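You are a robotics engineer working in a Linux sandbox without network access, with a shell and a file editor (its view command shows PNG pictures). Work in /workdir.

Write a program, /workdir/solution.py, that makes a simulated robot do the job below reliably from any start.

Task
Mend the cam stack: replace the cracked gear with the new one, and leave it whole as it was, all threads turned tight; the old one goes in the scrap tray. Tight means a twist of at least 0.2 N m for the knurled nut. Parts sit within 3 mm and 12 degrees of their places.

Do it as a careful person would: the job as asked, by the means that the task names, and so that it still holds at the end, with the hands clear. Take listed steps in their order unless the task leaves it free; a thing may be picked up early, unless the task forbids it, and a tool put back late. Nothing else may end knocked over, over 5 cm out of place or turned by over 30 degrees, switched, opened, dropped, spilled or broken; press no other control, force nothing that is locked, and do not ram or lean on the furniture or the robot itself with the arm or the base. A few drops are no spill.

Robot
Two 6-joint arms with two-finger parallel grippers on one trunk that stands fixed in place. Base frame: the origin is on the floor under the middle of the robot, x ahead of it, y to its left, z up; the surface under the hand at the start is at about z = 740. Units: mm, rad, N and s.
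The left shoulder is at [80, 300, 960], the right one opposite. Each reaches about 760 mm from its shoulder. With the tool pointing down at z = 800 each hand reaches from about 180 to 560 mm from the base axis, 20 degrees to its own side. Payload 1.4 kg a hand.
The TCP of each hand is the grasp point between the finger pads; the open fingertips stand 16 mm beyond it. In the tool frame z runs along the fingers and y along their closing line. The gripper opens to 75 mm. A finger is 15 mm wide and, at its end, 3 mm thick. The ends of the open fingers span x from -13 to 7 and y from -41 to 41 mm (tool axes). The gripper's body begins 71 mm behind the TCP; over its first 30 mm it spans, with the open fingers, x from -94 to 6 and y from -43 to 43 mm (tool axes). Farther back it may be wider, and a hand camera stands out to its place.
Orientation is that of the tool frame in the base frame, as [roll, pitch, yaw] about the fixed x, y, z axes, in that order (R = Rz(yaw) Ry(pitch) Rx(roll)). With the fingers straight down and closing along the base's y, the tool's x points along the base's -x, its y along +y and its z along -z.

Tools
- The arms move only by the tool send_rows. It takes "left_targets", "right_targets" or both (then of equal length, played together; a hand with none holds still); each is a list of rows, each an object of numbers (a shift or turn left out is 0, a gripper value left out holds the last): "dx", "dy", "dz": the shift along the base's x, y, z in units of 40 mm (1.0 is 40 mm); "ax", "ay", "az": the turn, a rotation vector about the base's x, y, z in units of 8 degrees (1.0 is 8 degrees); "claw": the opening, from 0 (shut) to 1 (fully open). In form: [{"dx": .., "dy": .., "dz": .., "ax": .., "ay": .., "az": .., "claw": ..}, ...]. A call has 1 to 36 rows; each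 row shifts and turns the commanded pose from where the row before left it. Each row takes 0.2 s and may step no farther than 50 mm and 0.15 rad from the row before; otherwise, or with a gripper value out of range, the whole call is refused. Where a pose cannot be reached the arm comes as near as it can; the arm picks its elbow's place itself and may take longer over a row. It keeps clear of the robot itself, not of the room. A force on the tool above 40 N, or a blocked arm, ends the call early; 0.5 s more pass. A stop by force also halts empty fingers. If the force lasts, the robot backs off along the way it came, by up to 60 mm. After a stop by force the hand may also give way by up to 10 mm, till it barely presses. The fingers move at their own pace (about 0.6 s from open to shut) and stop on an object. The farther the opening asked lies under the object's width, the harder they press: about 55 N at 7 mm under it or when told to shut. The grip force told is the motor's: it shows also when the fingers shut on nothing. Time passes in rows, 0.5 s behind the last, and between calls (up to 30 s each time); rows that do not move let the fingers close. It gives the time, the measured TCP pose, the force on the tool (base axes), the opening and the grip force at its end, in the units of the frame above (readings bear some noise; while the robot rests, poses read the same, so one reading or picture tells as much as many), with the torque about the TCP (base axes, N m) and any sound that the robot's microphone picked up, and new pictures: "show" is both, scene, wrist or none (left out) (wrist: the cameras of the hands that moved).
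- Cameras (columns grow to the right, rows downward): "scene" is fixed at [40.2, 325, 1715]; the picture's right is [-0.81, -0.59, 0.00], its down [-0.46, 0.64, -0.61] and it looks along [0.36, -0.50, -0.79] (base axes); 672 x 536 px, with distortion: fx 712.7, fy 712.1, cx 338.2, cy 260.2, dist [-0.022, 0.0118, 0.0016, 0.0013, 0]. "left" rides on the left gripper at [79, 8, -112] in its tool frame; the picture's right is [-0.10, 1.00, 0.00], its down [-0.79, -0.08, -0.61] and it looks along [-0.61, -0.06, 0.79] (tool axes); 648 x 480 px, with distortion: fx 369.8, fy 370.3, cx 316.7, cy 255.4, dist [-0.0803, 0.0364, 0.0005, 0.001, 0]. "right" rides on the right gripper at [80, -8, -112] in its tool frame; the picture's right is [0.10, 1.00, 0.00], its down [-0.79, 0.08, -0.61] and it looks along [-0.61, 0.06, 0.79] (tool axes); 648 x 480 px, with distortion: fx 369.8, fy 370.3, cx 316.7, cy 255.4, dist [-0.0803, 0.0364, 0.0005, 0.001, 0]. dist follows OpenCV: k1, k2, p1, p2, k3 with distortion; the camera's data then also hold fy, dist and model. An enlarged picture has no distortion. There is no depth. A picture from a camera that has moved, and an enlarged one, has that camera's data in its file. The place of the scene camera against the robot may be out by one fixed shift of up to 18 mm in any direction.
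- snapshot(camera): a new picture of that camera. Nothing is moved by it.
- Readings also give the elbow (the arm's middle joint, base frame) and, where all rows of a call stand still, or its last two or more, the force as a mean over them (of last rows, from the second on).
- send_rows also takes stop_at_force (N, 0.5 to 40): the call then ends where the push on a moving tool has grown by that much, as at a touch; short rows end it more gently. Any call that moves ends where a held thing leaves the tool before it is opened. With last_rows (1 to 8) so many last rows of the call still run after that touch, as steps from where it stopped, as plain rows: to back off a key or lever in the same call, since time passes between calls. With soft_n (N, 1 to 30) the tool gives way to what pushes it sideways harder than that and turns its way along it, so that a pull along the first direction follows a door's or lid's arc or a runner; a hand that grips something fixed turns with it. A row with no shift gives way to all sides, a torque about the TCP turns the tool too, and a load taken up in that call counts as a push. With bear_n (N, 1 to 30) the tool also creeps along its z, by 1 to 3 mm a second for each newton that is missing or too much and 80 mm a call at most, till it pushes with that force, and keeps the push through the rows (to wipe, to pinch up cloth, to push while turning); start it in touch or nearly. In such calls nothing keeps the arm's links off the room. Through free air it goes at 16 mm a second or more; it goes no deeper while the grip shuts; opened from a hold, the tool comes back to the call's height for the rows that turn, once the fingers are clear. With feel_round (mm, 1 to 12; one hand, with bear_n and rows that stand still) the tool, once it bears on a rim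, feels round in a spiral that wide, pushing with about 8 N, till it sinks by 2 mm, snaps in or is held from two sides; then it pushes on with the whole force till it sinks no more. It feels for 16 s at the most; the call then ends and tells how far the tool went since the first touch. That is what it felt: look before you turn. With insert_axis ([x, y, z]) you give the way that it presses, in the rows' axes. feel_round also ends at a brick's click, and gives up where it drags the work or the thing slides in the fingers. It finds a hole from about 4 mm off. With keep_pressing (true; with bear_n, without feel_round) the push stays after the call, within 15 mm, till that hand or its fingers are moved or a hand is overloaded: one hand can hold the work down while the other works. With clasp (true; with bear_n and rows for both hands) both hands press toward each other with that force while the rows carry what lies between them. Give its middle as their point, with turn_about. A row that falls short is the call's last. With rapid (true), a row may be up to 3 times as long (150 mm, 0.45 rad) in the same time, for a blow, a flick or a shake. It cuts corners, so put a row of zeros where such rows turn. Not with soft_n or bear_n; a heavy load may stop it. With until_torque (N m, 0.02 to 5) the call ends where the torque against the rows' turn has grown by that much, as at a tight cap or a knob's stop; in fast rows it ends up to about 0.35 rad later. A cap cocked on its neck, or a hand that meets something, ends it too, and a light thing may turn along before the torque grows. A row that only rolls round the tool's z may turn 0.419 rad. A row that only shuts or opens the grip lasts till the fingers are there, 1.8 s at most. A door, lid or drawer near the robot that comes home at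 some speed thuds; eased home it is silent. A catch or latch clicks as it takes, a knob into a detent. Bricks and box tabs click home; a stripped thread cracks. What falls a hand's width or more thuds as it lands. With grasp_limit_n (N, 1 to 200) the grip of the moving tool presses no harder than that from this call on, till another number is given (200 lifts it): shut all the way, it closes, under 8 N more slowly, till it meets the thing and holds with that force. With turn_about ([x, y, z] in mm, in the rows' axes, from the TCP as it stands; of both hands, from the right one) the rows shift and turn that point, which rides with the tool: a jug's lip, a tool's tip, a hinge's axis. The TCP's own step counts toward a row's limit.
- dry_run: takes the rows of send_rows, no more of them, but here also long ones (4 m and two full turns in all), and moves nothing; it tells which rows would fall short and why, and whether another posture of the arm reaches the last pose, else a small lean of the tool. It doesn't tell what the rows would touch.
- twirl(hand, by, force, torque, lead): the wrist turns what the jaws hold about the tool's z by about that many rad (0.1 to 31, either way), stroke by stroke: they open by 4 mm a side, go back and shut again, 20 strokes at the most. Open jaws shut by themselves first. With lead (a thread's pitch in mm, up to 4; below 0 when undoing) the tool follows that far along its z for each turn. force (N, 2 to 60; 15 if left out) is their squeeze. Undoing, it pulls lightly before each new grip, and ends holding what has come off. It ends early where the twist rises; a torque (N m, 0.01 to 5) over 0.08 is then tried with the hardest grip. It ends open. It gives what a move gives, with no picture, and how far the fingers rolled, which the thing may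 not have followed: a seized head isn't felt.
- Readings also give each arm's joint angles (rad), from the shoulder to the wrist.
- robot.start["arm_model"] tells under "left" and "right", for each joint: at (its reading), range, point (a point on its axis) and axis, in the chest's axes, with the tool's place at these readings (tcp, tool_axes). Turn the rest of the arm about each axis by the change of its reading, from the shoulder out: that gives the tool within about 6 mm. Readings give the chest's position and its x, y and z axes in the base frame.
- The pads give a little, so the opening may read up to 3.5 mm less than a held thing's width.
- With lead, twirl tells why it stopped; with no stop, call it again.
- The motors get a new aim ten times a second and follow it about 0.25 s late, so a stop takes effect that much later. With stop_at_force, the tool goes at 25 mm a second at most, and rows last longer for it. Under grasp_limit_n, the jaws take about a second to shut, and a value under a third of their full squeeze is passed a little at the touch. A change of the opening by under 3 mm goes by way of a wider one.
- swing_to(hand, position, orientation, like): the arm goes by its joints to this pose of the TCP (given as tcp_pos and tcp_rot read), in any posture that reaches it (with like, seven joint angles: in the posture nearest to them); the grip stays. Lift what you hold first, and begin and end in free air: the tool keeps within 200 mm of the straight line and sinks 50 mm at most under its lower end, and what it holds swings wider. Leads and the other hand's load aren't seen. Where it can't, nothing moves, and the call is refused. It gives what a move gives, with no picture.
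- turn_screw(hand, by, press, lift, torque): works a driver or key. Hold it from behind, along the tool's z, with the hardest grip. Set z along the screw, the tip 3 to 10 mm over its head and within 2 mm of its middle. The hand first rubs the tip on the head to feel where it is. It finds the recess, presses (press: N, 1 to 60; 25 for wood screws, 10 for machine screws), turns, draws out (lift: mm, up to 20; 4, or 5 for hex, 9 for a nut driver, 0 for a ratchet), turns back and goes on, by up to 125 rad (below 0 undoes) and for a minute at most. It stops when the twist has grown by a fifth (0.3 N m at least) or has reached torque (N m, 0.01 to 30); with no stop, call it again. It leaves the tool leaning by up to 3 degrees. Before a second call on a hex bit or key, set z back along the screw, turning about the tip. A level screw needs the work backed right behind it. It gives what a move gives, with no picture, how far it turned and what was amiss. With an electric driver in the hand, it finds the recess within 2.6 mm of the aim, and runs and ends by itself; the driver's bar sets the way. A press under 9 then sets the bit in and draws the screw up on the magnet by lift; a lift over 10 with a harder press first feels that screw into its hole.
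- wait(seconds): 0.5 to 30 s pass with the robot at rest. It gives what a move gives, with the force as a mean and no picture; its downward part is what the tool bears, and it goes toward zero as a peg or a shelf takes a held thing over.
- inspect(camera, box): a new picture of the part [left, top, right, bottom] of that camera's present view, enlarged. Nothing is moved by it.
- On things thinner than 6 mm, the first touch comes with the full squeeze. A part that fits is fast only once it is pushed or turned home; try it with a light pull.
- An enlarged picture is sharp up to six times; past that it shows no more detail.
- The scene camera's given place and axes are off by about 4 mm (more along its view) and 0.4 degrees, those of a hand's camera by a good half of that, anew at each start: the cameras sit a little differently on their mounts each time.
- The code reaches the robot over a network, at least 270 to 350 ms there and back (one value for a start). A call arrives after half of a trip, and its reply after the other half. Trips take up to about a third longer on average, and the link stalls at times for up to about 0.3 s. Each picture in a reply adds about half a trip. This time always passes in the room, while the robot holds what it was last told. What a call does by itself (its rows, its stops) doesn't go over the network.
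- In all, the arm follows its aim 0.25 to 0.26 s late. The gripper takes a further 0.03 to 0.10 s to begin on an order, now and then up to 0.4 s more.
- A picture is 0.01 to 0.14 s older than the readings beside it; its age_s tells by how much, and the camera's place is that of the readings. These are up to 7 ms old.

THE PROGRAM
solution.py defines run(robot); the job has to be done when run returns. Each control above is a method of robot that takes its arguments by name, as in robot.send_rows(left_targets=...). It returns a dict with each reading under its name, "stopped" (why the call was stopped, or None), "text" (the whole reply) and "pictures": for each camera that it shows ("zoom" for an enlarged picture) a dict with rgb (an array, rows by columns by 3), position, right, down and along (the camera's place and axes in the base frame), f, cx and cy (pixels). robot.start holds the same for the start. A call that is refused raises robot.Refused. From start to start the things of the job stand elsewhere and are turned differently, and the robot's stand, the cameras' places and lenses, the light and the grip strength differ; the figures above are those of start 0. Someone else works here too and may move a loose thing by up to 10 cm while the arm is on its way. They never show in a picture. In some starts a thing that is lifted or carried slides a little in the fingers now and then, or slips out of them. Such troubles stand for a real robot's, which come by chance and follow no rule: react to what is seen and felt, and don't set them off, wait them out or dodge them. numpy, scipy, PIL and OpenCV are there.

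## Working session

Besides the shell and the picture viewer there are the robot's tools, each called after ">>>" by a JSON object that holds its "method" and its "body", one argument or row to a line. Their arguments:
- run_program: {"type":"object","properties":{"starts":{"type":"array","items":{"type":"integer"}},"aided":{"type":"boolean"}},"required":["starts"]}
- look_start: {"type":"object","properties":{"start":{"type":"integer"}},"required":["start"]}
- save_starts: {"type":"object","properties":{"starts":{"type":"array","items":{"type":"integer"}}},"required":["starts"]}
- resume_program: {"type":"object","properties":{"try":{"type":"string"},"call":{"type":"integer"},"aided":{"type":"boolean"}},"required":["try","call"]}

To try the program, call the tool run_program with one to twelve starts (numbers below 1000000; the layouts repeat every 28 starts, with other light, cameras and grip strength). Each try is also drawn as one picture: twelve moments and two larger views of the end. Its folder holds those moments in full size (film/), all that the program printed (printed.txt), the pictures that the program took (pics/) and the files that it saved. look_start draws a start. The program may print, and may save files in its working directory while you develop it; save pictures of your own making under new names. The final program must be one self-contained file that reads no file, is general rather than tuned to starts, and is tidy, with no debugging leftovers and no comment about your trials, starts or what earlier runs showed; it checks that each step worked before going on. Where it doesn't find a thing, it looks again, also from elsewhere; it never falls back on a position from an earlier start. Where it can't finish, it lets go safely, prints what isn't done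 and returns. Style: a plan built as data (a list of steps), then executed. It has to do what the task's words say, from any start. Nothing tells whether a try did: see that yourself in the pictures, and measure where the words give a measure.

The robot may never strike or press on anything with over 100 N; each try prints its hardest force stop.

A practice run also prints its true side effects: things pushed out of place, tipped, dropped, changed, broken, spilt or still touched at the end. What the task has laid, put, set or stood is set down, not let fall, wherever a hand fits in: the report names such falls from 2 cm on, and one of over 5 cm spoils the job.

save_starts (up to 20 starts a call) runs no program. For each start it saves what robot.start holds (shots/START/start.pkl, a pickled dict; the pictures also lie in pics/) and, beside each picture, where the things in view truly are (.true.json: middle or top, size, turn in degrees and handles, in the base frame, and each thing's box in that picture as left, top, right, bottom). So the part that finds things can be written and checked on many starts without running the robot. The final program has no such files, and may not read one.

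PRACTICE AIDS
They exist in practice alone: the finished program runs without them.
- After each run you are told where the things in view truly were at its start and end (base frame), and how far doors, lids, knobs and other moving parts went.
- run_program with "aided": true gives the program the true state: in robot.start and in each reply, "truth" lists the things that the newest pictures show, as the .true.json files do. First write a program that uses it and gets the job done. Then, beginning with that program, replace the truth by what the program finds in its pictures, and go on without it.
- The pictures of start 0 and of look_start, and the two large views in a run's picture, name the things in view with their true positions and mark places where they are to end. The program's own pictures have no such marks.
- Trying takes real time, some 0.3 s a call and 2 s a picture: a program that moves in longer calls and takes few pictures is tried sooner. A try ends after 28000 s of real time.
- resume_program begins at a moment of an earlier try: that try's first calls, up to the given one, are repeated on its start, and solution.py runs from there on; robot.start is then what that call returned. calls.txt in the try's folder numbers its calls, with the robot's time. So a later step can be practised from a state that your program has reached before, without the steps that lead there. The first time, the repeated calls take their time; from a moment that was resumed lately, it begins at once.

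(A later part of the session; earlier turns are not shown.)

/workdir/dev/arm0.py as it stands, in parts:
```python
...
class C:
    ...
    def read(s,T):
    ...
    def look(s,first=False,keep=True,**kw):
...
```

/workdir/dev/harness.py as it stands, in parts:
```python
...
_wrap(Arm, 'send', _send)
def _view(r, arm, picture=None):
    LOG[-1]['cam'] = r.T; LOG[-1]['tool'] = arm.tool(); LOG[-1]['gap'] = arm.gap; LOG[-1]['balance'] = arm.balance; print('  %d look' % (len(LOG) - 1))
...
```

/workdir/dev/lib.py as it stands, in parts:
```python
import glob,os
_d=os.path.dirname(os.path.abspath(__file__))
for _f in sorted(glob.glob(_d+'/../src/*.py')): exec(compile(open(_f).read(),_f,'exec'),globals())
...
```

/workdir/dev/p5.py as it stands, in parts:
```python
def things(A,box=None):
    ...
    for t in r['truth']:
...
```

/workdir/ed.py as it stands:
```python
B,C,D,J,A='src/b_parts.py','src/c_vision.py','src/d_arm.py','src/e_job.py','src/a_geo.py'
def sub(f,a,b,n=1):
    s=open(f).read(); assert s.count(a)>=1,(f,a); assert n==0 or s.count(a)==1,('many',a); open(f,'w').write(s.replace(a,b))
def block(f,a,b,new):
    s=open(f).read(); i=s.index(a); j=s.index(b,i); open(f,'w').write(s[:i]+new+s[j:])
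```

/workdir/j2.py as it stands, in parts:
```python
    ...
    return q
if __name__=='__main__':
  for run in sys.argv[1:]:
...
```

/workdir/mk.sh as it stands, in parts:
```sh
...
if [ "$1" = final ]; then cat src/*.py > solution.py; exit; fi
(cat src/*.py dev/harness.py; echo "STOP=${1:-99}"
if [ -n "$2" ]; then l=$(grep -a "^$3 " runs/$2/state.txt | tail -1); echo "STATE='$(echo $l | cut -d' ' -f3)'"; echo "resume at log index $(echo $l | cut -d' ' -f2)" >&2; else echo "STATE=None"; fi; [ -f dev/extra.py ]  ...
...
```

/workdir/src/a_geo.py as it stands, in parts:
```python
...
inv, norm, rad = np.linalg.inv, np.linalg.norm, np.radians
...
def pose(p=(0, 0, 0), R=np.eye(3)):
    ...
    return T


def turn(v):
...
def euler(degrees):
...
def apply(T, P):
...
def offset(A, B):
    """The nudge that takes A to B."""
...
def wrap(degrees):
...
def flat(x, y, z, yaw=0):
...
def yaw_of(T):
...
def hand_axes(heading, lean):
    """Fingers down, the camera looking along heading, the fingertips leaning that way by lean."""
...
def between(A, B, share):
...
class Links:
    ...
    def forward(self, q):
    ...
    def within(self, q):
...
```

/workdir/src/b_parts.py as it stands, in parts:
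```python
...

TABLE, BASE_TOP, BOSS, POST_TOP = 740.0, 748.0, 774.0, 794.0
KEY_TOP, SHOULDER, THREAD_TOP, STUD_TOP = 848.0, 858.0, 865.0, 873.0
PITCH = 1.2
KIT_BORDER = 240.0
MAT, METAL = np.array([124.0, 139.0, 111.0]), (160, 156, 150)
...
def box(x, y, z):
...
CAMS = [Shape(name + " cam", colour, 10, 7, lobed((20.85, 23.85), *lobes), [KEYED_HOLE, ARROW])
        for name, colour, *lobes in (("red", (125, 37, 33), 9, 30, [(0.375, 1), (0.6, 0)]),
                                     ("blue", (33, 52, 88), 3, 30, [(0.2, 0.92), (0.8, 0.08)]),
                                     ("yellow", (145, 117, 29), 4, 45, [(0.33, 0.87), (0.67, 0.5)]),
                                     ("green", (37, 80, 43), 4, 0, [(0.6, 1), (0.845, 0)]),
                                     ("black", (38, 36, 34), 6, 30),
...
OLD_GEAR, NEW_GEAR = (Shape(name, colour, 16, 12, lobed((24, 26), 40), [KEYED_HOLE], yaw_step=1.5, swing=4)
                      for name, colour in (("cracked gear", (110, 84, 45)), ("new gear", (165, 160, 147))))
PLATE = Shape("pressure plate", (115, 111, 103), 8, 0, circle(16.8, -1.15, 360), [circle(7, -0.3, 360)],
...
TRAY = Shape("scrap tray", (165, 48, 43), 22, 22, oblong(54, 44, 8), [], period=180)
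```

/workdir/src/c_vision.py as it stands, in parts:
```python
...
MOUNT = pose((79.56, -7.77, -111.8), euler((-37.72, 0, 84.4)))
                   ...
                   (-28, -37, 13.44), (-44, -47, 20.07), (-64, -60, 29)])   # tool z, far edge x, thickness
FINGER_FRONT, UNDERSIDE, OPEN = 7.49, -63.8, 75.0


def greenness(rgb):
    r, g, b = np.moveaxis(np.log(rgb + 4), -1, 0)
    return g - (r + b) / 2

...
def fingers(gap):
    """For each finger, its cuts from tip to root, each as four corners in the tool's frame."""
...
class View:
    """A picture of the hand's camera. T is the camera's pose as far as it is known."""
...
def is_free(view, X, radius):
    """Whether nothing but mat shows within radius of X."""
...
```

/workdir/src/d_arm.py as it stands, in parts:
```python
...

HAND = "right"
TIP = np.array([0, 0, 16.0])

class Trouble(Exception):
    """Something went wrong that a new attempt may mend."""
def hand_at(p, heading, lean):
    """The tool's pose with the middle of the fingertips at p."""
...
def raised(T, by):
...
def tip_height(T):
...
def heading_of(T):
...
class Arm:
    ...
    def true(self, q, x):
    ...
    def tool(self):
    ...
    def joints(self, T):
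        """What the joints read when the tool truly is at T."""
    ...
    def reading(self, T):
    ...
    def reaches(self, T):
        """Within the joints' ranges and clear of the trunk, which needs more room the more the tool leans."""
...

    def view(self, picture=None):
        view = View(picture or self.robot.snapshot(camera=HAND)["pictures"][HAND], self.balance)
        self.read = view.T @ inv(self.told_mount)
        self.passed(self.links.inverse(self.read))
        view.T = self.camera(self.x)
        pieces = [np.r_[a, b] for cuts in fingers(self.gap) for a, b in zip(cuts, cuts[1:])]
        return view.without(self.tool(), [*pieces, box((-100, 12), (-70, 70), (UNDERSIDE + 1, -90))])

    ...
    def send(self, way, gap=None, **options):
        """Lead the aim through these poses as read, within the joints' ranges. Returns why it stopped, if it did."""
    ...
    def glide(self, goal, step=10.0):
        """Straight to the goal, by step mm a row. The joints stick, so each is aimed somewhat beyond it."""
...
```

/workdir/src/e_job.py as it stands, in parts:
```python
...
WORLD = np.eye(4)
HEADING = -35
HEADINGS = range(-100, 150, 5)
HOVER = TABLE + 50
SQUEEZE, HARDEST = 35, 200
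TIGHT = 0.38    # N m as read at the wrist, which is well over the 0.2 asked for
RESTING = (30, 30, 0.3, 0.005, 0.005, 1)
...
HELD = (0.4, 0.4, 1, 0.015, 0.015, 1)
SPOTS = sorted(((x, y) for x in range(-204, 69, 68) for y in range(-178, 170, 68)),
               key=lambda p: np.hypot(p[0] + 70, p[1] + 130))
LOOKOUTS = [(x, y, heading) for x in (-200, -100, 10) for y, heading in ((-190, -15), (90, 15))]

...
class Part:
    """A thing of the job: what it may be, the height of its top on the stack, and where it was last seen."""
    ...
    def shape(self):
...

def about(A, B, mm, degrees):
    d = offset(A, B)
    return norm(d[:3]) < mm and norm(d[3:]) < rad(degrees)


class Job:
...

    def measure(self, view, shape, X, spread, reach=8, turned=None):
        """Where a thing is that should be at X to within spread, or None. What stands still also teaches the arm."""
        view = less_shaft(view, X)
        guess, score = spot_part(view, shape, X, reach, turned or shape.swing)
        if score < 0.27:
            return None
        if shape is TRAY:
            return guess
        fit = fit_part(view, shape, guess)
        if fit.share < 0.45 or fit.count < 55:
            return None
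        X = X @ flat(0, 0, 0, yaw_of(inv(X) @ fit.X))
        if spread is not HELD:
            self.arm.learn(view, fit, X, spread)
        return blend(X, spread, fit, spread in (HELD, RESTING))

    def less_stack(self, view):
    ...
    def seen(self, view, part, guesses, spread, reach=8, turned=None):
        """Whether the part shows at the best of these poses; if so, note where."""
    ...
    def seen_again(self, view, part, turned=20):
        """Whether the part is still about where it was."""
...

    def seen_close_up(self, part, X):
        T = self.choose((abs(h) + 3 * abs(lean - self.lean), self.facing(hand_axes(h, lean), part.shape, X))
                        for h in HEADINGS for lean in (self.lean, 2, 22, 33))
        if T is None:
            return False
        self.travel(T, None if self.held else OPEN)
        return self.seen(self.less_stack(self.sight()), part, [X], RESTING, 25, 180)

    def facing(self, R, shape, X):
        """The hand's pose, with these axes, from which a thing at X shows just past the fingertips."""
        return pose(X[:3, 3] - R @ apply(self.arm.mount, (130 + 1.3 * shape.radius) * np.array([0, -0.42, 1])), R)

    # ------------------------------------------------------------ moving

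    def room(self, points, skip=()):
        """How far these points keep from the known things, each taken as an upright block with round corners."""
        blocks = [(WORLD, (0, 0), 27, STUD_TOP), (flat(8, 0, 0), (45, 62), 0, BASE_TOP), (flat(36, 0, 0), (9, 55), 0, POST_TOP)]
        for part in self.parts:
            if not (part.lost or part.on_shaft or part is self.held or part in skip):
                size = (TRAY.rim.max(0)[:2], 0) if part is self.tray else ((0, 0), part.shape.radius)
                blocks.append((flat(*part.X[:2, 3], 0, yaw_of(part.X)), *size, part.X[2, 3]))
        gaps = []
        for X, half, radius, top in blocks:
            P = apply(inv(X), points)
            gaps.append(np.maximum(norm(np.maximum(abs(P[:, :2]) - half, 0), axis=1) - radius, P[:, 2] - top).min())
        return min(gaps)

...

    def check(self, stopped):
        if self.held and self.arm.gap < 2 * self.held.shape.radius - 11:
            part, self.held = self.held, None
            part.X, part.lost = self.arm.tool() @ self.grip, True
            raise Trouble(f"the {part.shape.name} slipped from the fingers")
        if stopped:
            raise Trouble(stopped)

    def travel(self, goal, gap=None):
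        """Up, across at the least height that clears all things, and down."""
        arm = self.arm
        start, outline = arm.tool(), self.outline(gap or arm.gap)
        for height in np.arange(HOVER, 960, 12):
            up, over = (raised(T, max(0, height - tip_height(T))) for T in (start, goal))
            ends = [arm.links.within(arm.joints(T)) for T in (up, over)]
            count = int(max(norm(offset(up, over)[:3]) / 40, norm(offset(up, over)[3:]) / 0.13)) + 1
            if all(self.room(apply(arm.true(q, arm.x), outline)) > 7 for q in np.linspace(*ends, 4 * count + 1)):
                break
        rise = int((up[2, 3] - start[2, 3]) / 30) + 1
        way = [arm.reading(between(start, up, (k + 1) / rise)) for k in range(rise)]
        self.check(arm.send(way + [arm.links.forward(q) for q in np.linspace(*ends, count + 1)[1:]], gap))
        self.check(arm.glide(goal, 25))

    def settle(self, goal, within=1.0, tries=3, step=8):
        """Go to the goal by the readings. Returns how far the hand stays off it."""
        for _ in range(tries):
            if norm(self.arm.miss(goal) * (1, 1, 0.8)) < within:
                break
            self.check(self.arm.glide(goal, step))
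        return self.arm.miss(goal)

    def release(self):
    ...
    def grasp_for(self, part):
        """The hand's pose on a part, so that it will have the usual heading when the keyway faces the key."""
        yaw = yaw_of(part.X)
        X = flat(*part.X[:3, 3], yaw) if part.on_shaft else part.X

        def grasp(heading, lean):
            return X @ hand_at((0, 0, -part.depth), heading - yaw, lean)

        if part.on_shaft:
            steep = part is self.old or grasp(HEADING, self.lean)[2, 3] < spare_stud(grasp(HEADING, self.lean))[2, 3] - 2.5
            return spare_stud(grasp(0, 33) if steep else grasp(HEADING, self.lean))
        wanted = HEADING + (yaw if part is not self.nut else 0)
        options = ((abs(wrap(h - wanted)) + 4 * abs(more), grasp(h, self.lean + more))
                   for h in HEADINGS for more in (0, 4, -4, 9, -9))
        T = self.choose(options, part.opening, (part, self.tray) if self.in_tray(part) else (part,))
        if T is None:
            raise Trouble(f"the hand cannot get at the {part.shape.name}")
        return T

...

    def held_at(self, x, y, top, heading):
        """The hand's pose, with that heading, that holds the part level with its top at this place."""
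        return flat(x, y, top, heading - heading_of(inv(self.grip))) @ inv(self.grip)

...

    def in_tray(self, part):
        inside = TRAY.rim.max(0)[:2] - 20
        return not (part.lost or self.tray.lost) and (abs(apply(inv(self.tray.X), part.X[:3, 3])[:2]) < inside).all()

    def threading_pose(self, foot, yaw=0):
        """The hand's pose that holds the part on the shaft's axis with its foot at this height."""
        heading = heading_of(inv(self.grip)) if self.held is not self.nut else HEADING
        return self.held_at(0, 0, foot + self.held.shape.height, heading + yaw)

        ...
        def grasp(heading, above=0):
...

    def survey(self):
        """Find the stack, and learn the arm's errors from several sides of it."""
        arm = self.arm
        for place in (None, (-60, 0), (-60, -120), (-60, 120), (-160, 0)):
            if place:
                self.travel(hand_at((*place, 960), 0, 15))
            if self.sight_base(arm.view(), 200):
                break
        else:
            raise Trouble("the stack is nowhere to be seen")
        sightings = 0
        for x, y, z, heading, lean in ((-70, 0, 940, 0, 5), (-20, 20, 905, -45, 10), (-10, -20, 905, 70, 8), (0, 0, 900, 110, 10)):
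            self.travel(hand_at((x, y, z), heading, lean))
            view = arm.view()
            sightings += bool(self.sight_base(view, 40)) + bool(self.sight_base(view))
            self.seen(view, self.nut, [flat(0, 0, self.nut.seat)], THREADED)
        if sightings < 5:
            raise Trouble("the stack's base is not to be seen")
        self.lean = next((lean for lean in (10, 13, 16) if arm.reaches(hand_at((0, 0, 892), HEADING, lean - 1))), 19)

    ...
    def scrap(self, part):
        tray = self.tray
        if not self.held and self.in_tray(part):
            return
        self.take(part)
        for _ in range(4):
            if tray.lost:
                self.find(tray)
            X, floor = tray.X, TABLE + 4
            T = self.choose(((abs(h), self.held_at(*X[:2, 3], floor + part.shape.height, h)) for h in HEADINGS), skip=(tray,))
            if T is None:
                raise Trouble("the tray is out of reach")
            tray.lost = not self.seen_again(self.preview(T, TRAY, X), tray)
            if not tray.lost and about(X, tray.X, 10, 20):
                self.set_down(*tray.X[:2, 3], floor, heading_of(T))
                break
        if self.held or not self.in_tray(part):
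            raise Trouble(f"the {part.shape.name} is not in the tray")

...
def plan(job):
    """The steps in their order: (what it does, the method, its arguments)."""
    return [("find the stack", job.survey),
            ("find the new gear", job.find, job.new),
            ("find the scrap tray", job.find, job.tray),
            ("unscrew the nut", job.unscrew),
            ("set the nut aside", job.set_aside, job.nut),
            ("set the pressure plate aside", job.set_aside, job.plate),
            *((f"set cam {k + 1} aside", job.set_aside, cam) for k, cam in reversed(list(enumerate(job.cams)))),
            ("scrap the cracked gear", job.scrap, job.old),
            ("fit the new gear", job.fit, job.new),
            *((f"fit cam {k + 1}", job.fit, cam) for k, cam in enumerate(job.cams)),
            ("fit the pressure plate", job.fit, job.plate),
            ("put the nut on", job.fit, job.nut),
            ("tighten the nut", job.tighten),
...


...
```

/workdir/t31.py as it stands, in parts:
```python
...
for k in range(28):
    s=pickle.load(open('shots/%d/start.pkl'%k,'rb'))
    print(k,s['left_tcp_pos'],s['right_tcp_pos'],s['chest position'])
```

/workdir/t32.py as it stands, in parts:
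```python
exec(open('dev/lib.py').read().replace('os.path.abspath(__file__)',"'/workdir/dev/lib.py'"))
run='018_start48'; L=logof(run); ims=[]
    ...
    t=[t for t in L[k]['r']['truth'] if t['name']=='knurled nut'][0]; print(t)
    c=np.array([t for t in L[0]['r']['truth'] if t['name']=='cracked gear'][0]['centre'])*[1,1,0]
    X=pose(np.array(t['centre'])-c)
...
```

View /workdir/o.png

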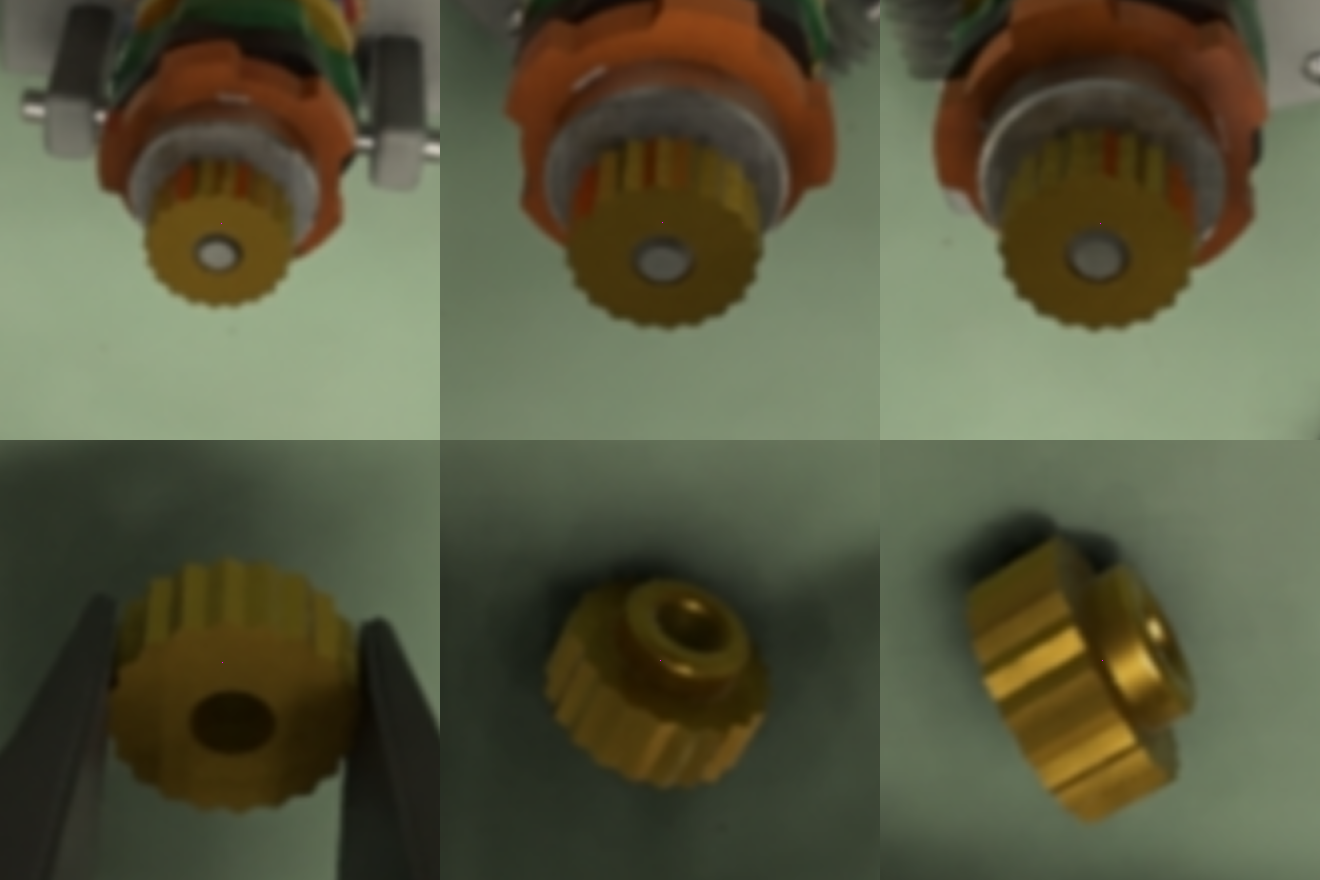

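```bash
cd /workdir; cp -r src src_018; cat > e1.py <<'E'
exec(open('/workdir/ed.py').read())
# ---- arm
sub(D,'''HAND = "right"
''','''HAND, IDLE_HAND = "right", "left"
''')
sub(D,'''    def view(self, picture=None):
        view = View(picture or self.robot.snapshot(camera=HAND)["pictures"][HAND], self.balance)''','''    def eased(self, T):
        """The joints for T; where that is too far off, the tool leans outward about its tips."""
        tip = apply(T, TIP)
        x, y, _ = tip - self.links.base - self.x[30:33]
        for lean in rad(np.arange(0, 31, 3)):
            q = self.joints(pose(tip, turn(lean * np.array([y, -x, 0]) / np.hypot(x, y))) @ pose(-tip) @ T)
            if np.array_equal(q[1:4], self.links.within(q)[1:4]):
                break
        return self.links.within(q)

    def view(self):
        view = View(self.robot.snapshot(camera=HAND)["pictures"][HAND], self.balance)''')
sub('dev/harness.py','def _view(r, arm, picture=None):','def _view(r, arm):')
# ---- job
block(J,'    def seen_close_up(self, part, X):','    # ------------------------------------------------------------ moving','''    def seen_close_up(self, part, X):
        options = ((abs(h) + 3 * abs(lean - self.lean) + 50 * k, T)
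                   for h in HEADINGS[::2] for lean in (self.lean, 2, 22, 33)
                   for k, T in enumerate(self.facing(hand_axes(h, lean), part.shape, X)))
        T = self.choose(options, sighted=X)
        if T is None:
            return False
        self.travel(T, None if self.held else OPEN)
        return self.seen(self.less_stack(self.sight()), part, [X], RESTING, 25, 180)

    def facing(self, R, shape, X):
        """Poses of the hand with these axes, near to far, from which a thing at X shows just past the fingertips."""
        sight = (130 + 1.3 * shape.radius) * np.array([0, -0.42, 1])
        return [pose(X[:3, 3] - R @ apply(self.arm.mount, far * sight), R) for far in (1, 1.15, 1.35, 1.6, 1.9)]

''')
block(J,'    def room(self, points, skip=()):','    def check(self, stopped):','''    def room(self, points, skip=None):
        """How far these points keep from the known things, each taken as an upright block with round corners."""
        gaps = [(points[:, 1] - RIGHT_BORDER).min()]
        blocks = [(WORLD, (0, 0), 27, STUD_TOP), (flat(8, 0, 0), (45, 62), 0, BASE_TOP), (flat(36, 0, 0), (9, 55), 0, POST_TOP)]
        for part in self.parts:
            if not (part.lost or part.on_shaft or part is self.held or part is skip):
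                size = (TRAY.rim.max(0)[:2] - 8, 8) if part is self.tray else ((0, 0), part.shape.radius)
                blocks.append((flat(*part.X[:2, 3], 0, yaw_of(part.X)), *size, part.X[2, 3]))
        for X, half, radius, top in blocks:
            P = apply(inv(X), points)
            gaps.append(np.maximum(norm(np.maximum(abs(P[:, :2]) - half, 0), axis=1) - radius, P[:, 2] - top).min())
        return min(gaps)

    def outline(self, gap):
        """Points on the hand, its camera and its load, in the tool's frame."""
        cuts = np.reshape(fingers(gap), (-1, 2, 2, 3))
        load = apply(self.grip, self.held.shape.body) if self.held else np.zeros((0, 3))
        return np.r_[np.linspace(cuts[:, 0], cuts[:, 1], 3).reshape(-1, 3), HAND_BODY, load]

    def choose(self, options, gap=OPEN, skip=None, sighted=None):
        """The cheapest of these (cost, pose) that the hand can take, if possible with room to spare; or None."""
        poses = [T for _, T in sorted(options, key=lambda option: option[0])]
        outline = self.outline(gap)
        for least in (7, 1):
            for T in poses:
                if not (self.arm.reaches(T) and self.room(apply(T, outline), skip) > least):
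                    continue
                if sighted is None or not self.stack_hides(sighted, T):
                    return T

    def stack_hides(self, X, T):
        line = np.linspace(X[:3, 3], apply(T, MOUNT[:3, 3]), 20)
        return ((norm(line[:, :2], axis=1) < 45) & (line[:, 2] < STUD_TOP + 15)).any()

''')
block(J,'    def travel(self, goal, gap=None):','    def settle(self','''    def travel(self, goal, gap=None):
        """Up, across at the least height that clears all things, and down; the fingers move while it is up."""
        arm = self.arm
        start, outline = arm.tool(), np.r_[self.outline(arm.gap), self.outline(gap or arm.gap)]
        outline = outline[outline[:, 2] > -180]
        for height in np.arange(HOVER, 960, 12):
            ends = [arm.eased(raised(T, max(0, height - tip_height(T)))) for T in (start, goal)]
            up, over = (arm.true(q, arm.x) for q in ends)
            count = int(max(norm(offset(up, over)[:3]) / 40, norm(offset(up, over)[3:]) / 0.13)) + 1
            if all(self.room(apply(arm.true(q, arm.x), outline)) > 7 for q in np.linspace(*ends, 4 * count + 1)):
                break
        rise = int(abs(up[2, 3] - start[2, 3]) / 30) + 1
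        way = [arm.reading(between(start, up, (k + 1) / rise)) for k in range(rise)]
        self.check(arm.send(way + [arm.links.forward(q) for q in np.linspace(*ends, count + 1)[1:]]))
        if gap and abs(gap - arm.gap) > 2:
            self.check(arm.send([], gap))
        self.check(arm.glide(arm.true(arm.eased(goal), arm.x), 25))

''')
sub(C,'''FINGER_FRONT, UNDERSIDE, OPEN = 7.49, -63.8, 75.0
''','''FINGER_FRONT, UNDERSIDE, OPEN = 7.49, -63.8, 75.0
HAND_BODY = np.r_[box(np.linspace(-97, 12, 6), np.linspace(-50, 50, 5), [UNDERSIDE]),
                  box((-85, -37, 12), (-45, 0, 45), range(-100, -250, -35)),
                  box((35, 60), (-20, 5), (-110, -135)),
                  apply(MOUNT, box((-22, 0, 22), (-20, 0, 20), (-35, 5)))]
''')
sub(B,'KIT_BORDER = 240.0','KIT_BORDER, RIGHT_BORDER = 240.0, -350.0')
E
python3 e1.py; grep -n "skip" src/e_job.py
```

```text
202:    def room(self, points, skip=None):
207:            if not (part.lost or part.on_shaft or part is self.held or part is skip):
221:    def choose(self, options, gap=OPEN, skip=None, sighted=None):
227:                if not (self.arm.reaches(T) and self.room(apply(T, outline), skip) > least):
512:            T = self.choose(((abs(h), self.held_at(*X[:2, 3], floor + part.shape.height, h)) for h in HEADINGS), skip=(tray,))
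```

```bash
cd /workdir; cat > e2.py <<'E'
exec(open('/workdir/ed.py').read())
block(J,'    def room(self, points, skip=None):','    def outline(self','''    def room(self, points, skip=None):
        """How far these points keep from the known things."""
        blocks = [(WORLD, (0, 0), 27, STUD_TOP), (flat(8, 0, 0), (45, 62), 0, BASE_TOP),
                  (flat(36, 0, 0), (9, 55), 0, POST_TOP)]
        for part in self.placed(skip):
            X, top = flat(*part.X[:2, 3], 0, yaw_of(part.X)), part.X[2, 3]
            blocks.append((X, TRAY.rim.max(0)[:2] - 8, 8, top, 3) if part is self.tray else
                          (X, (0, 0), part.shape.radius, top))
        return min((points[:, 1] - RIGHT_BORDER).min(), *(clearance(points, *block) for block in blocks))

''')
sub(J,'''def about(A, B''','''def clearance(points, X, half, radius, top, wall=np.inf):
    """How far the points keep from an upright block with round corners, which is hollow if it has a wall."""
    P = apply(inv(X), points)
    d = abs(P[:, :2]) - half
    outside = norm(np.maximum(d, 0), axis=1) + np.minimum(d.max(1), 0) - radius
    return np.max([outside, -wall - outside, P[:, 2] - top], axis=0).min()


def about(A, B''')
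sub(J,'''    def measure(self, view''','''    def placed(self, skip=None):
        """The things known to lie on the table."""
        return [p for p in self.parts if not (p.lost or p.on_shaft or p is self.held or p is skip)]

    def measure(self, view''')
block(J,'        wanted = HEADING + (yaw if','        if T is None:','''        wanted = HEADING + (yaw if part is not self.nut else 0)
        usual = STEEP if part is self.old else self.lean
        options = ((abs(wrap(h - wanted)) + 4 * abs(lean - usual), grasp(h, lean))
                   for h in HEADINGS for lean in range(usual % 4, 42, 4))
        T = self.choose(options, part.opening, part)
''')
sub(J,'grasp(0, 33) if steep','grasp(0, STEEP) if steep')
sub(J,'HEADING = -35\n','HEADING, STEEP = -35, 33\n')
block(J,'    def held_at(self','    def in_tray','''    def held_at(self, x, y, floor, heading, tilt=0):
        """The hand's pose, with that heading, that rests the part on this floor, level or tilted by more lean."""
        shape = self.held.shape
        X = flat(x, y, floor + shape.height + shape.radius * abs(np.sin(rad(tilt))), heading)
        return X @ pose(R=euler((0, -tilt, 0))) @ flat(0, 0, 0, -heading_of(inv(self.grip))) @ inv(self.grip)

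    def preview(self, T, shape, X):
        """Go where the camera sees past the load to X, with the hand turned as in T, and look."""
        views = self.facing(T[:3, :3], shape, X)
        T = self.choose(enumerate(views), self.arm.gap)
        self.travel(raised(views[-1], 40) if T is None else T)
        return self.less_stack(self.sight())

    def set_down(self, T, floor):
        part = self.held
        self.travel(raised(T, 25))
        if self.settle(raised(T, -1), 1.5, 2)[2] < -6:
            raise Trouble(f"the {part.shape.name} meets something")
        self.release()
        part.X = flat(*part.X[:2, 3], floor + part.shape.height, yaw_of(part.X))
        self.check(self.arm.glide(raised(T, 40), 20))
        part.lost = not self.seen_again(self.sight(), part)

    def free_spots(self):
        """Places on the mat with room for a part, and for the hand that takes it up again."""
        for x, y in SPOTS:
            later = hand_at((x, y, TABLE + 5), HEADING, self.lean)
            if self.room(np.array([(x, y, TABLE)])) > 42 and self.room(apply(later, self.outline(OPEN))) > 7:
                if self.arm.reaches(later):
                    yield x, y

    def park(self):
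        """Set the held part down on a free spot of the mat, turned for an easy grip later."""
        wanted = heading_of(inv(self.grip)) if self.held is not self.nut else HEADING
        for x, y in self.free_spots():
            spot = flat(x, y, TABLE)
            T = self.choose((abs(wrap(h - wanted)), self.held_at(x, y, TABLE, h)) for h in HEADINGS)
            if T is not None and is_free(self.preview(T, NEW_GEAR, spot), spot, 35):
                return self.set_down(self.held_at(x, y, TABLE, heading_of(T)), TABLE)
        raise Trouble("there is no free spot on the mat")

    def into_tray(self):
        """The hand's pose that rests the held part in the tray: in the middle and level, if the arm reaches."""
        options = ((abs(h) / 10 + np.hypot(x, y) + 2 * abs(tilt),
                    self.held_at(*apply(self.tray.X, (x, y, 0))[:2], TRAY_FLOOR, h, tilt))
                   for x in (0, -18, 18) for y in (0, -10, 10) for tilt in (0, 4, 8, 12, -8, -16)
                   for h in range(-60, 91, 15))
        return self.choose(options, self.held.opening)

''')
sub(J,'''return self.held_at(0, 0, foot + self.held.shape.height, heading + yaw)''','''return self.held_at(0, 0, foot, heading + yaw)''')
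block(J,'            X, floor = tray.X, TABLE + 4','        if self.held or not self.in_tray','''            X, T = tray.X, self.into_tray()
            if T is None:
                self.park()
                raise Trouble("the tray is out of reach")
            tray.lost = not self.seen_again(self.preview(T, TRAY, X), tray)
            T = self.into_tray()
            if T is not None and not tray.lost and about(X, tray.X, 10, 20):
                self.set_down(T, TRAY_FLOOR)
                break
''')
sub(B,'TABLE, BASE_TOP, BOSS, POST_TOP = 740.0, 748.0, 774.0, 794.0','TABLE, TRAY_FLOOR, BASE_TOP, BOSS, POST_TOP = 740.0, 744.0, 748.0, 774.0, 794.0')
sub(J,'''    def survey(self):''','''    def make_room(self):
        """The other hand only has to keep out of the way."""
        robot = self.arm.robot
        shift = (IDLE_PLACE - robot.start[IDLE_HAND + "_tcp_pos"]) / 40 / 10
        reply = robot.send_rows(**{IDLE_HAND + "_targets": [dict(zip(("dx", "dy", "dz"), shift.tolist()))] * 10})
        if norm(IDLE_PLACE - reply[IDLE_HAND + "_tcp_pos"]) > 50:
            print("The idle hand did not get all the way aside.")

    def survey(self):''')
sub(J,'HOVER = TABLE + 50\n','HOVER = TABLE + 50\nIDLE_PLACE = np.array([300.0, 340.0, 1030.0])\n')
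sub(J,'''    return [("find the stack", job.survey),''','''    return [("move the other hand aside", job.make_room),
            ("find the stack", job.survey),''')
E
python3 e2.py; cat > t33.py <<'E'
exec(open('dev/lib.py').read().replace('os.path.abspath(__file__)',"'/workdir/dev/lib.py'"))
import json,time
class R: pass
def mk(k):
    r=R(); r.start=pickle.load(open('shots/%d/start.pkl'%k,'rb')); job=Job(r)
    ts={}
    for f in glob.glob('shots/%d/pics/*.true.json'%k):
        t=json.load(open(f)); t=t if isinstance(t,list) else t.get('things',t)
        for x in t: ts[x['name']]=x
    c=np.array(ts['cracked gear']['centre'])*[1,1,0]
    job.arm.x[:]=0; job.arm.x[30:32]=-c[:2]
    job.lean = next((lean for lean in (10, 13, 16) if job.arm.reaches(hand_at((0, 0, 892), HEADING, lean - 1))), 19)
    return job,ts,c
def _h(T): return 'None' if T is None else 'h %4.0f l %2.0f' % (heading_of(T), np.degrees(np.arccos(-T[2, 2])))
if __name__=='__main__':
  for k in range(28):
    job,ts,c=mk(k); t0=time.time()
    g=ts.get('new gear'); tr=[t for n,t in ts.items() if 'scrap' in n][0]
    job.tray.X=flat(*(np.array(tr.get('top',tr.get('centre')))-c)[:2],762,tr['yaw']); job.tray.lost=False
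    out=[]
    if g:
        job.new.X=flat(*(np.array(g['centre'])-c)[:2],756,g['yaw']+90); job.new.lost=False
        try: out.append('gear %s '%g['centre'][:2]+_h(job.grasp_for(job.new)))
        except Trouble as e: out.append('gear %s '%g['centre'][:2]+str(e))
    for p in (job.new,job.tray):
        options = ((abs(h) + 3 * abs(lean - job.lean) + 50 * k, T) for h in HEADINGS[::2] for lean in (job.lean, 2, 22, 33) for k, T in enumerate(job.facing(hand_axes(h, lean), p.shape, p.X)))
        T=job.choose(options,sighted=p.X); out.append('view '+_h(T)+('' if T is None else ' d %.0f'%norm(apply(T,MOUNT[:3,3])-p.X[:3,3])))
    n=len(list(job.free_spots()))
    T=job.grasp_for(job.old); job.held=job.old; job.grip=inv(T)@job.old.X
    T=job.into_tray(); out.append('tray %s '%(job.tray.X[:2,3]+c[:2])+_h(T)+('' if T is None else ' off %s room %.1f'%((inv(job.tray.X)@T@job.grip)[:2,3].round(),job.room(apply(T,job.outline(67))))))
    print(k,job.lean,'|'.join(out),'spots',n,'%.1fs'%(time.time()-t0))
E
python3 t33.py
```

```text
0 10 gear [368.0, -72.0] h  110 l 10|view h  -10 l 10 d 173|view h    0 l 22 d 230|tray [488.  38.] h    0 l 33 off [-0. -0.] room 8.5 spots 10 0.1s
1 10 gear [535.0, -254.0] h   30 l 10|view h    0 l 10 d 180|view h    0 l 10 d 237|tray [427.  23.] h   60 l 33 off [-0. -0.] room 8.9 spots 9 0.1s
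2 10 gear [569.0, -164.0] h   80 l 14|view h    0 l 22 d 176|view h    0 l 33 d 233|tray [514.  73.] h    0 l 33 off [ 0. -0.] room 10.3 spots 12 0.1s
3 10 gear [351.0, -78.0] h   85 l 10|view h    0 l 10 d 175|view h   10 l 33 d 232|tray [520.  93.] h   15 l 33 off [-0.  0.] room 10.9 spots 11 0.1s
4 10 gear [402.0, 39.0] h  145 l 10|view h    0 l 10 d 178|view h   30 l 33 d 270|tray [577. 101.] h   30 l 41 off [ 0. -0.] room 8.2 spots 12 0.1s
5 10 gear [316.0, 49.0] h  145 l 10|view h    0 l 10 d 180|view h   10 l 33 d 237|tray [532.  90.] h    0 l 37 off [-0.  0.] room 8.1 spots 11 0.1s
6 10 gear [366.0, 8.0] h  -30 l 10|view h    0 l 10 d 179|view h    0 l 33 d 236|tray [590.   4.] h    0 l 33 off [-0. -0.] room 8.0 spots 11 0.1s
7 10 gear [343.0, -22.0] h   25 l 10|view h    0 l 10 d 174|view h   20 l 33 d 266|tray [611.  47.] h   15 l 41 off [0. 0.] room 8.8 spots 11 0.1s
8 10 gear [420.0, 129.0] h   95 l 22|view h    0 l 33 d 177|view h   20 l 33 d 234|tray [568.  81.] h   15 l 41 off [ 0. -0.] room 8.2 spots 12 0.2s
9 10 gear [354.0, -99.0] h  -80 l 10|view h    0 l 10 d 177|view h    0 l 33 d 234|tray [537.  78.] h   90 l 45 off [-0.  0.] room 9.1 spots 11 0.2s
10 10 gear [349.0, -2.0] h  -65 l 10|view h    0 l 10 d 179|view h    0 l 33 d 236|tray [526.  47.] h    0 l 33 off [-0. -0.] room 10.1 spots 10 0.1s
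11 10 gear [318.0, -30.0] h   95 l 10|view h    0 l 10 d 183|view h    0 l 22 d 240|tray [413.  93.] h   60 l 33 off [-0. -0.] room 7.5 spots 9 0.1s
12 10 gear [318.0, -33.0] h  -20 l 10|view h    0 l 10 d 177|view h    0 l 22 d 234|tray [391. 101.] h   45 l 33 off [-0.  0.] room 8.5 spots 9 0.1s
13 10 gear [353.0, 92.0] h  145 l 10|view h    0 l 10 d 177|view h    0 l 33 d 234|tray [589.   2.] h    0 l 33 off [-0.  0.] room 8.5 spots 11 0.1s
14 10 gear [374.0, -29.0] h  105 l 10|view h  -10 l 10 d 181|view h    0 l 33 d 238|tray [543.  38.] h  -15 l 37 off [ 0. -0.] room 8.5 spots 11 0.1s
15 10 gear [438.0, -90.0] h   95 l 10|view h    0 l 10 d 178|view h    0 l 22 d 235|tray [555. -33.] h    0 l 33 off [0. 0.] room 9.4 spots 16 0.1s
16 10 gear [408.0, 110.0] h  110 l 18|view h    0 l 22 d 181|view h    0 l 33 d 238|tray [559.  43.] h    0 l 33 off [-0.  0.] room 8.8 spots 12 0.1s
17 10 gear [541.0, -148.0] h  115 l 22|view h    0 l 22 d 183|view h    0 l 33 d 240|tray [479.  95.] h   60 l 25 off [-0. -0.] room 8.2 spots 11 0.2s
18 10 gear [448.0, -305.0] h  -75 l 10|view h    0 l 10 d 177|view h    0 l 33 d 234|tray [568. -23.] h    0 l 33 off [ 0. -0.] room 10.3 spots 10 0.1s
19 10 gear [437.0, 25.0] h    0 l 10|view h  -30 l 10 d 182|view h    0 l 33 d 239|tray [583.   3.] h    0 l 33 off [-0.  0.] room 10.9 spots 16 0.1s
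20 10 gear [432.0, 106.0] h   55 l 18|view h   30 l 22 d 179|view h    0 l 10 d 236|tray [ 348. -114.] h    0 l 33 off [ 0. -0.] room 10.9 spots 8 0.1s
21 10 gear [449.0, 26.0] h   10 l 10|view h    0 l 22 d 183|view h   10 l 33 d 240|tray [570.  69.] h   15 l 37 off [ 0. -0.] room 9.1 spots 13 0.1s
22 10 gear [599.0, -154.0] h   60 l 22|view h    0 l 22 d 210|view h    0 l 22 d 241|tray [502. -13.] h  -15 l 33 off [ 0. -0.] room 8.7 spots 13 0.1s
23 10 gear [383.0, 73.0] h  145 l 10|view h    0 l 10 d 177|view h    0 l 33 d 234|tray [538.  77.] h   15 l 33 off [-0.  0.] room 8.5 spots 11 0.1s
24 10 gear [372.0, -95.0] h  145 l 10|view h    0 l 10 d 182|view h    0 l 33 d 238|tray [489.  87.] h    0 l 33 off [-0.  0.] room 9.7 spots 11 0.1s
25 10 gear [371.0, 101.0] h  100 l 10|view h  -30 l 10 d 175|view h    0 l 33 d 232|tray [557.  36.] h   15 l 33 off [0. 0.] room 9.0 spots 11 0.1s
26 10 gear [311.0, 22.0] h  115 l 10|view h    0 l 10 d 178|view h    0 l 33 d 235|tray [509.  75.] h    0 l 33 off [-0.  0.] room 10.9 spots 11 0.1s
27 10 gear [417.0, -6.0] h  -75 l 10|view h    0 l 10 d 180|view h    0 l 33 d 237|tray [603. -73.] h  -15 l 33 off [ 0. -0.] room 9.0 spots 12 0.1s
```

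```bash
cd /workdir; cat > e3.py <<'E'
exec(open('/workdir/ed.py').read())
block(J,'    def choose(self, options','    def stack_hides','''    def choose(self, options, gap=OPEN, skip=None):
        """The cheapest of these (cost, pose) that the hand can take, or None. Want of room adds to the cost."""
        outline, best, least = self.outline(gap), None, np.inf
        for cost, T in sorted(options, key=lambda option: option[0]):
            if cost < least and self.arm.reaches(T):
                room = self.room(apply(T, outline), skip)
                cost += 20 * max(0, 7 - room)
                if room > 1 and cost < least:
                    best, least = T, cost
        return best

''')
block(J,'    def stack_hides','    def check(self','')
sub(J,'''def about(A, B''','''def stack_hides(X, T):
    """Whether the stack stands between X and the camera of the hand at T."""
    line = np.linspace(X[:3, 3], apply(T, MOUNT[:3, 3]), 20)
    return ((norm(line[:, :2], axis=1) < 45) & (line[:, 2] < STUD_TOP + 15)).any()


def about(A, B''')
sub(J,'''                   for k, T in enumerate(self.facing(hand_axes(h, lean), part.shape, X)))
        T = self.choose(options, sighted=X)''','''                   for k, T in enumerate(self.facing(hand_axes(h, lean), part.shape, X)) if not stack_hides(X, T))
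        T = self.choose(options)''')
sub(J,'self.choose(enumerate(views), self.arm.gap)','self.choose(((50 * k, T) for k, T in enumerate(views)), self.arm.gap)')
sub(J,'(abs(h) / 10 + np.hypot(x, y) + 2 * abs(tilt),','(abs(h) + 4 * np.hypot(x, y) + 8 * abs(tilt),')
block(J,'SPOTS = sorted','LOOKOUTS','''SPOTS = sorted(((x, y) for x in range(-204, 69, 17) for y in range(-229, 170, 17)),
               key=lambda p: np.hypot(p[0] + 68, p[1] + 110))
''')
E
python3 e3.py; sed -i 's/T=job.choose(options,sighted=p.X)/T=job.choose(o for o in options if not stack_hides(p.X,o[1]))/; s/    n=len(list(job.free_spots()))/    n=fill(job)/' t33.py; python3 - <<'E'
s=open('/workdir/t33.py').read()
s=s.replace("if __name__","""def fill(job):
    keep=list(job.parts); n=[]
    while True:
        p=next(job.free_spots(),None)
        if p is None: break
        job.parts.append(Part([CAMS[0]],800,flat(*p,750))); n.append(p)
    job.parts=keep; return len(n),n[:9] if len(n)<14 else ''
if __name__""")
open('/workdir/t33.py','w').write(s)
E
python3 t33.py
```

```text
0 10 gear [368.0, -72.0] h  110 l 10|view h  -10 l 10 d 173|view h    0 l 22 d 230|tray [488.  38.] h    0 l 33 off [-0. -0.] room 8.5 spots (13, [(-68, -110), (-136, -110), (-68, -178), (0, -110), (-136, -178), (-136, -42), (0, -178), (68, -110), (68, -178)]) 2.5s
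1 10 gear [535.0, -254.0] h   30 l 10|view h    0 l 10 d 180|view h    0 l 10 d 237|tray [427.  23.] h   60 l 33 off [-0. -0.] room 8.9 spots (11, [(-68, -110), (-136, -110), (-68, -178), (0, -110), (-136, -178), (-136, -42), (0, -178), (-136, 26), (68, -195)]) 1.9s
2 10 gear [569.0, -164.0] h   80 l 14|view h    0 l 22 d 176|view h    0 l 33 d 233|tray [514.  73.] h    0 l 33 off [ 0. -0.] room 10.3 spots (14, '') 3.0s
3 10 gear [351.0, -78.0] h   85 l 10|view h    0 l 10 d 175|view h   10 l 33 d 232|tray [520.  93.] h   15 l 33 off [-0.  0.] room 10.9 spots (13, [(-68, -110), (-136, -110), (-68, -178), (0, -110), (-136, -178), (0, -178), (68, -110), (68, -178), (-170, 43)]) 2.6s
4 10 gear [402.0, 39.0] h  145 l 10|view h    0 l 10 d 178|view h   30 l 33 d 270|tray [577. 101.] h   30 l 41 off [ 0. -0.] room 8.2 spots (12, [(-68, -110), (-136, -110), (-68, -178), (0, -110), (-136, -178), (-136, -42), (0, -178), (68, -110), (-136, 26)]) 2.1s
5 10 gear [316.0, 49.0] h  145 l 10|view h    0 l 10 d 180|view h   10 l 33 d 237|tray [532.  90.] h    0 l 37 off [-0.  0.] room 8.1 spots (12, [(-68, -110), (-136, -110), (-68, -178), (0, -110), (-136, -178), (-136, -42), (0, -178), (68, -110), (-136, 26)]) 2.0s
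6 10 gear [366.0, 8.0] h  -30 l 10|view h    0 l 10 d 179|view h    0 l 33 d 236|tray [590.   4.] h    0 l 33 off [-0. -0.] room 8.0 spots (14, '') 2.9s
7 10 gear [343.0, -22.0] h   25 l 10|view h    0 l 10 d 174|view h   20 l 33 d 266|tray [611.  47.] h   15 l 41 off [0. 0.] room 8.8 spots (11, [(-68, -110), (-136, -110), (-68, -178), (0, -110), (-136, -178), (-136, -42), (0, -178), (68, -110), (68, -178)]) 1.8s
8 10 gear [420.0, 129.0] h   95 l 22|view h    0 l 33 d 177|view h   20 l 33 d 234|tray [568.  81.] h   15 l 41 off [ 0. -0.] room 8.2 spots (14, '') 2.8s
9 10 gear [354.0, -99.0] h  -80 l 10|view h    0 l 10 d 177|view h    0 l 33 d 234|tray [537.  78.] h    0 l 37 off [-0. -0.] room 3.3 spots (13, [(-68, -110), (-136, -110), (-68, -178), (0, -110), (-136, -178), (0, -178), (68, -110), (68, -178), (-170, 26)]) 2.6s
10 10 gear [349.0, -2.0] h  -65 l 10|view h    0 l 10 d 179|view h    0 l 33 d 236|tray [526.  47.] h    0 l 33 off [-0. -0.] room 10.1 spots (11, [(-68, -110), (-136, -110), (-68, -178), (0, -110), (-136, -178), (-136, -42), (0, -178), (68, -110), (-136, 26)]) 1.6s
11 10 gear [318.0, -30.0] h   95 l 10|view h    0 l 10 d 183|view h    0 l 22 d 240|tray [413.  93.] h   60 l 33 off [-0. -0.] room 7.5 spots (10, [(-68, -110), (-136, -110), (-68, -178), (0, -110), (-136, -178), (-136, -42), (0, -178), (68, -110), (68, -178)]) 1.3s
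12 10 gear [318.0, -33.0] h  -20 l 10|view h    0 l 10 d 177|view h    0 l 22 d 234|tray [391. 101.] h   45 l 33 off [-0.  0.] room 8.5 spots (10, [(-68, -110), (-136, -110), (-68, -178), (0, -110), (-136, -178), (-136, -42), (0, -178), (68, -110), (68, -178)]) 1.4s
13 10 gear [353.0, 92.0] h  145 l 10|view h    0 l 10 d 177|view h    0 l 33 d 234|tray [589.   2.] h    0 l 33 off [-0.  0.] room 8.5 spots (13, [(-68, -110), (-136, -110), (-68, -178), (0, -110), (-136, -178), (-136, -42), (0, -178), (68, -110), (-136, 26)]) 2.4s
14 10 gear [374.0, -29.0] h  105 l 10|view h  -10 l 10 d 181|view h    0 l 33 d 238|tray [543.  38.] h    0 l 33 off [-0. -0.] room 5.0 spots (13, [(-68, -110), (-136, -110), (-68, -178), (0, -110), (-136, -178), (-136, -42), (0, -178), (68, -110), (68, -178)]) 2.5s
15 10 gear [438.0, -90.0] h   95 l 10|view h    0 l 10 d 178|view h    0 l 22 d 235|tray [555. -33.] h    0 l 33 off [0. 0.] room 9.4 spots (17, '') 3.7s
16 10 gear [408.0, 110.0] h  110 l 18|view h    0 l 22 d 181|view h    0 l 33 d 238|tray [559.  43.] h    0 l 33 off [-0.  0.] room 8.8 spots (14, '') 2.8s
17 10 gear [541.0, -148.0] h  115 l 22|view h    0 l 22 d 183|view h    0 l 33 d 240|tray [479.  95.] h    0 l 33 off [-0. -0.] room 2.2 spots (14, '') 2.9s
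18 10 gear [448.0, -305.0] h  -75 l 10|view h    0 l 10 d 177|view h    0 l 33 d 234|tray [568. -23.] h    0 l 33 off [ 0. -0.] room 10.3 spots (14, '') 3.0s
19 10 gear [437.0, 25.0] h    0 l 10|view h  -30 l 10 d 182|view h    0 l 33 d 239|tray [583.   3.] h    0 l 33 off [-0.  0.] room 10.9 spots (17, '') 3.6s
20 10 gear [432.0, 106.0] h   55 l 18|view h   30 l 22 d 179|view h    0 l 10 d 236|tray [ 348. -114.] h    0 l 33 off [ 0. -0.] room 10.9 spots (10, [(-51, -127), (-119, -144), (-51, -195), (17, -127), (-119, -212), (17, -195), (-102, 77), (-170, 60), (-102, 145)]) 1.8s
21 10 gear [449.0, 26.0] h   10 l 10|view h    0 l 22 d 183|view h   10 l 33 d 240|tray [570.  69.] h   15 l 37 off [ 0. -0.] room 9.1 spots (14, '') 2.9s
22 10 gear [599.0, -154.0] h   60 l 22|view h    0 l 22 d 210|view h    0 l 22 d 241|tray [502. -13.] h  -15 l 33 off [ 0. -0.] room 8.7 spots (14, '') 2.8s
23 10 gear [383.0, 73.0] h  145 l 10|view h    0 l 10 d 177|view h    0 l 33 d 234|tray [538.  77.] h   15 l 33 off [-0.  0.] room 8.5 spots (12, [(-68, -110), (-136, -110), (-68, -178), (0, -110), (-136, -178), (-136, -42), (0, -178), (68, -110), (-136, 26)]) 2.0s
24 10 gear [372.0, -95.0] h  145 l 10|view h    0 l 10 d 182|view h    0 l 33 d 238|tray [489.  87.] h    0 l 33 off [-0.  0.] room 9.7 spots (12, [(-68, -110), (-136, -110), (-68, -178), (0, -110), (-136, -178), (0, -178), (-170, -42), (68, -110), (68, -178)]) 2.0s
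25 10 gear [371.0, 101.0] h  100 l 10|view h  -30 l 10 d 175|view h    0 l 33 d 232|tray [557.  36.] h    0 l 33 off [-0. -0.] room 6.6 spots (14, '') 2.8s
26 10 gear [311.0, 22.0] h  115 l 10|view h    0 l 10 d 178|view h    0 l 33 d 235|tray [509.  75.] h    0 l 33 off [-0.  0.] room 10.9 spots (12, [(-68, -110), (-136, -110), (-68, -178), (0, -110), (-136, -178), (-136, -42), (0, -178), (68, -110), (-136, 26)]) 1.9s
27 10 gear [417.0, -6.0] h  -75 l 10|view h    0 l 10 d 180|view h    0 l 33 d 237|tray [603. -73.] h  -15 l 33 off [ 0. -0.] room 9.0 spots (12, [(-68, -110), (-136, -110), (-68, -178), (0, -110), (-136, -178), (-136, -42), (0, -178), (68, -110), (-136, 26)]) 2.1s
```

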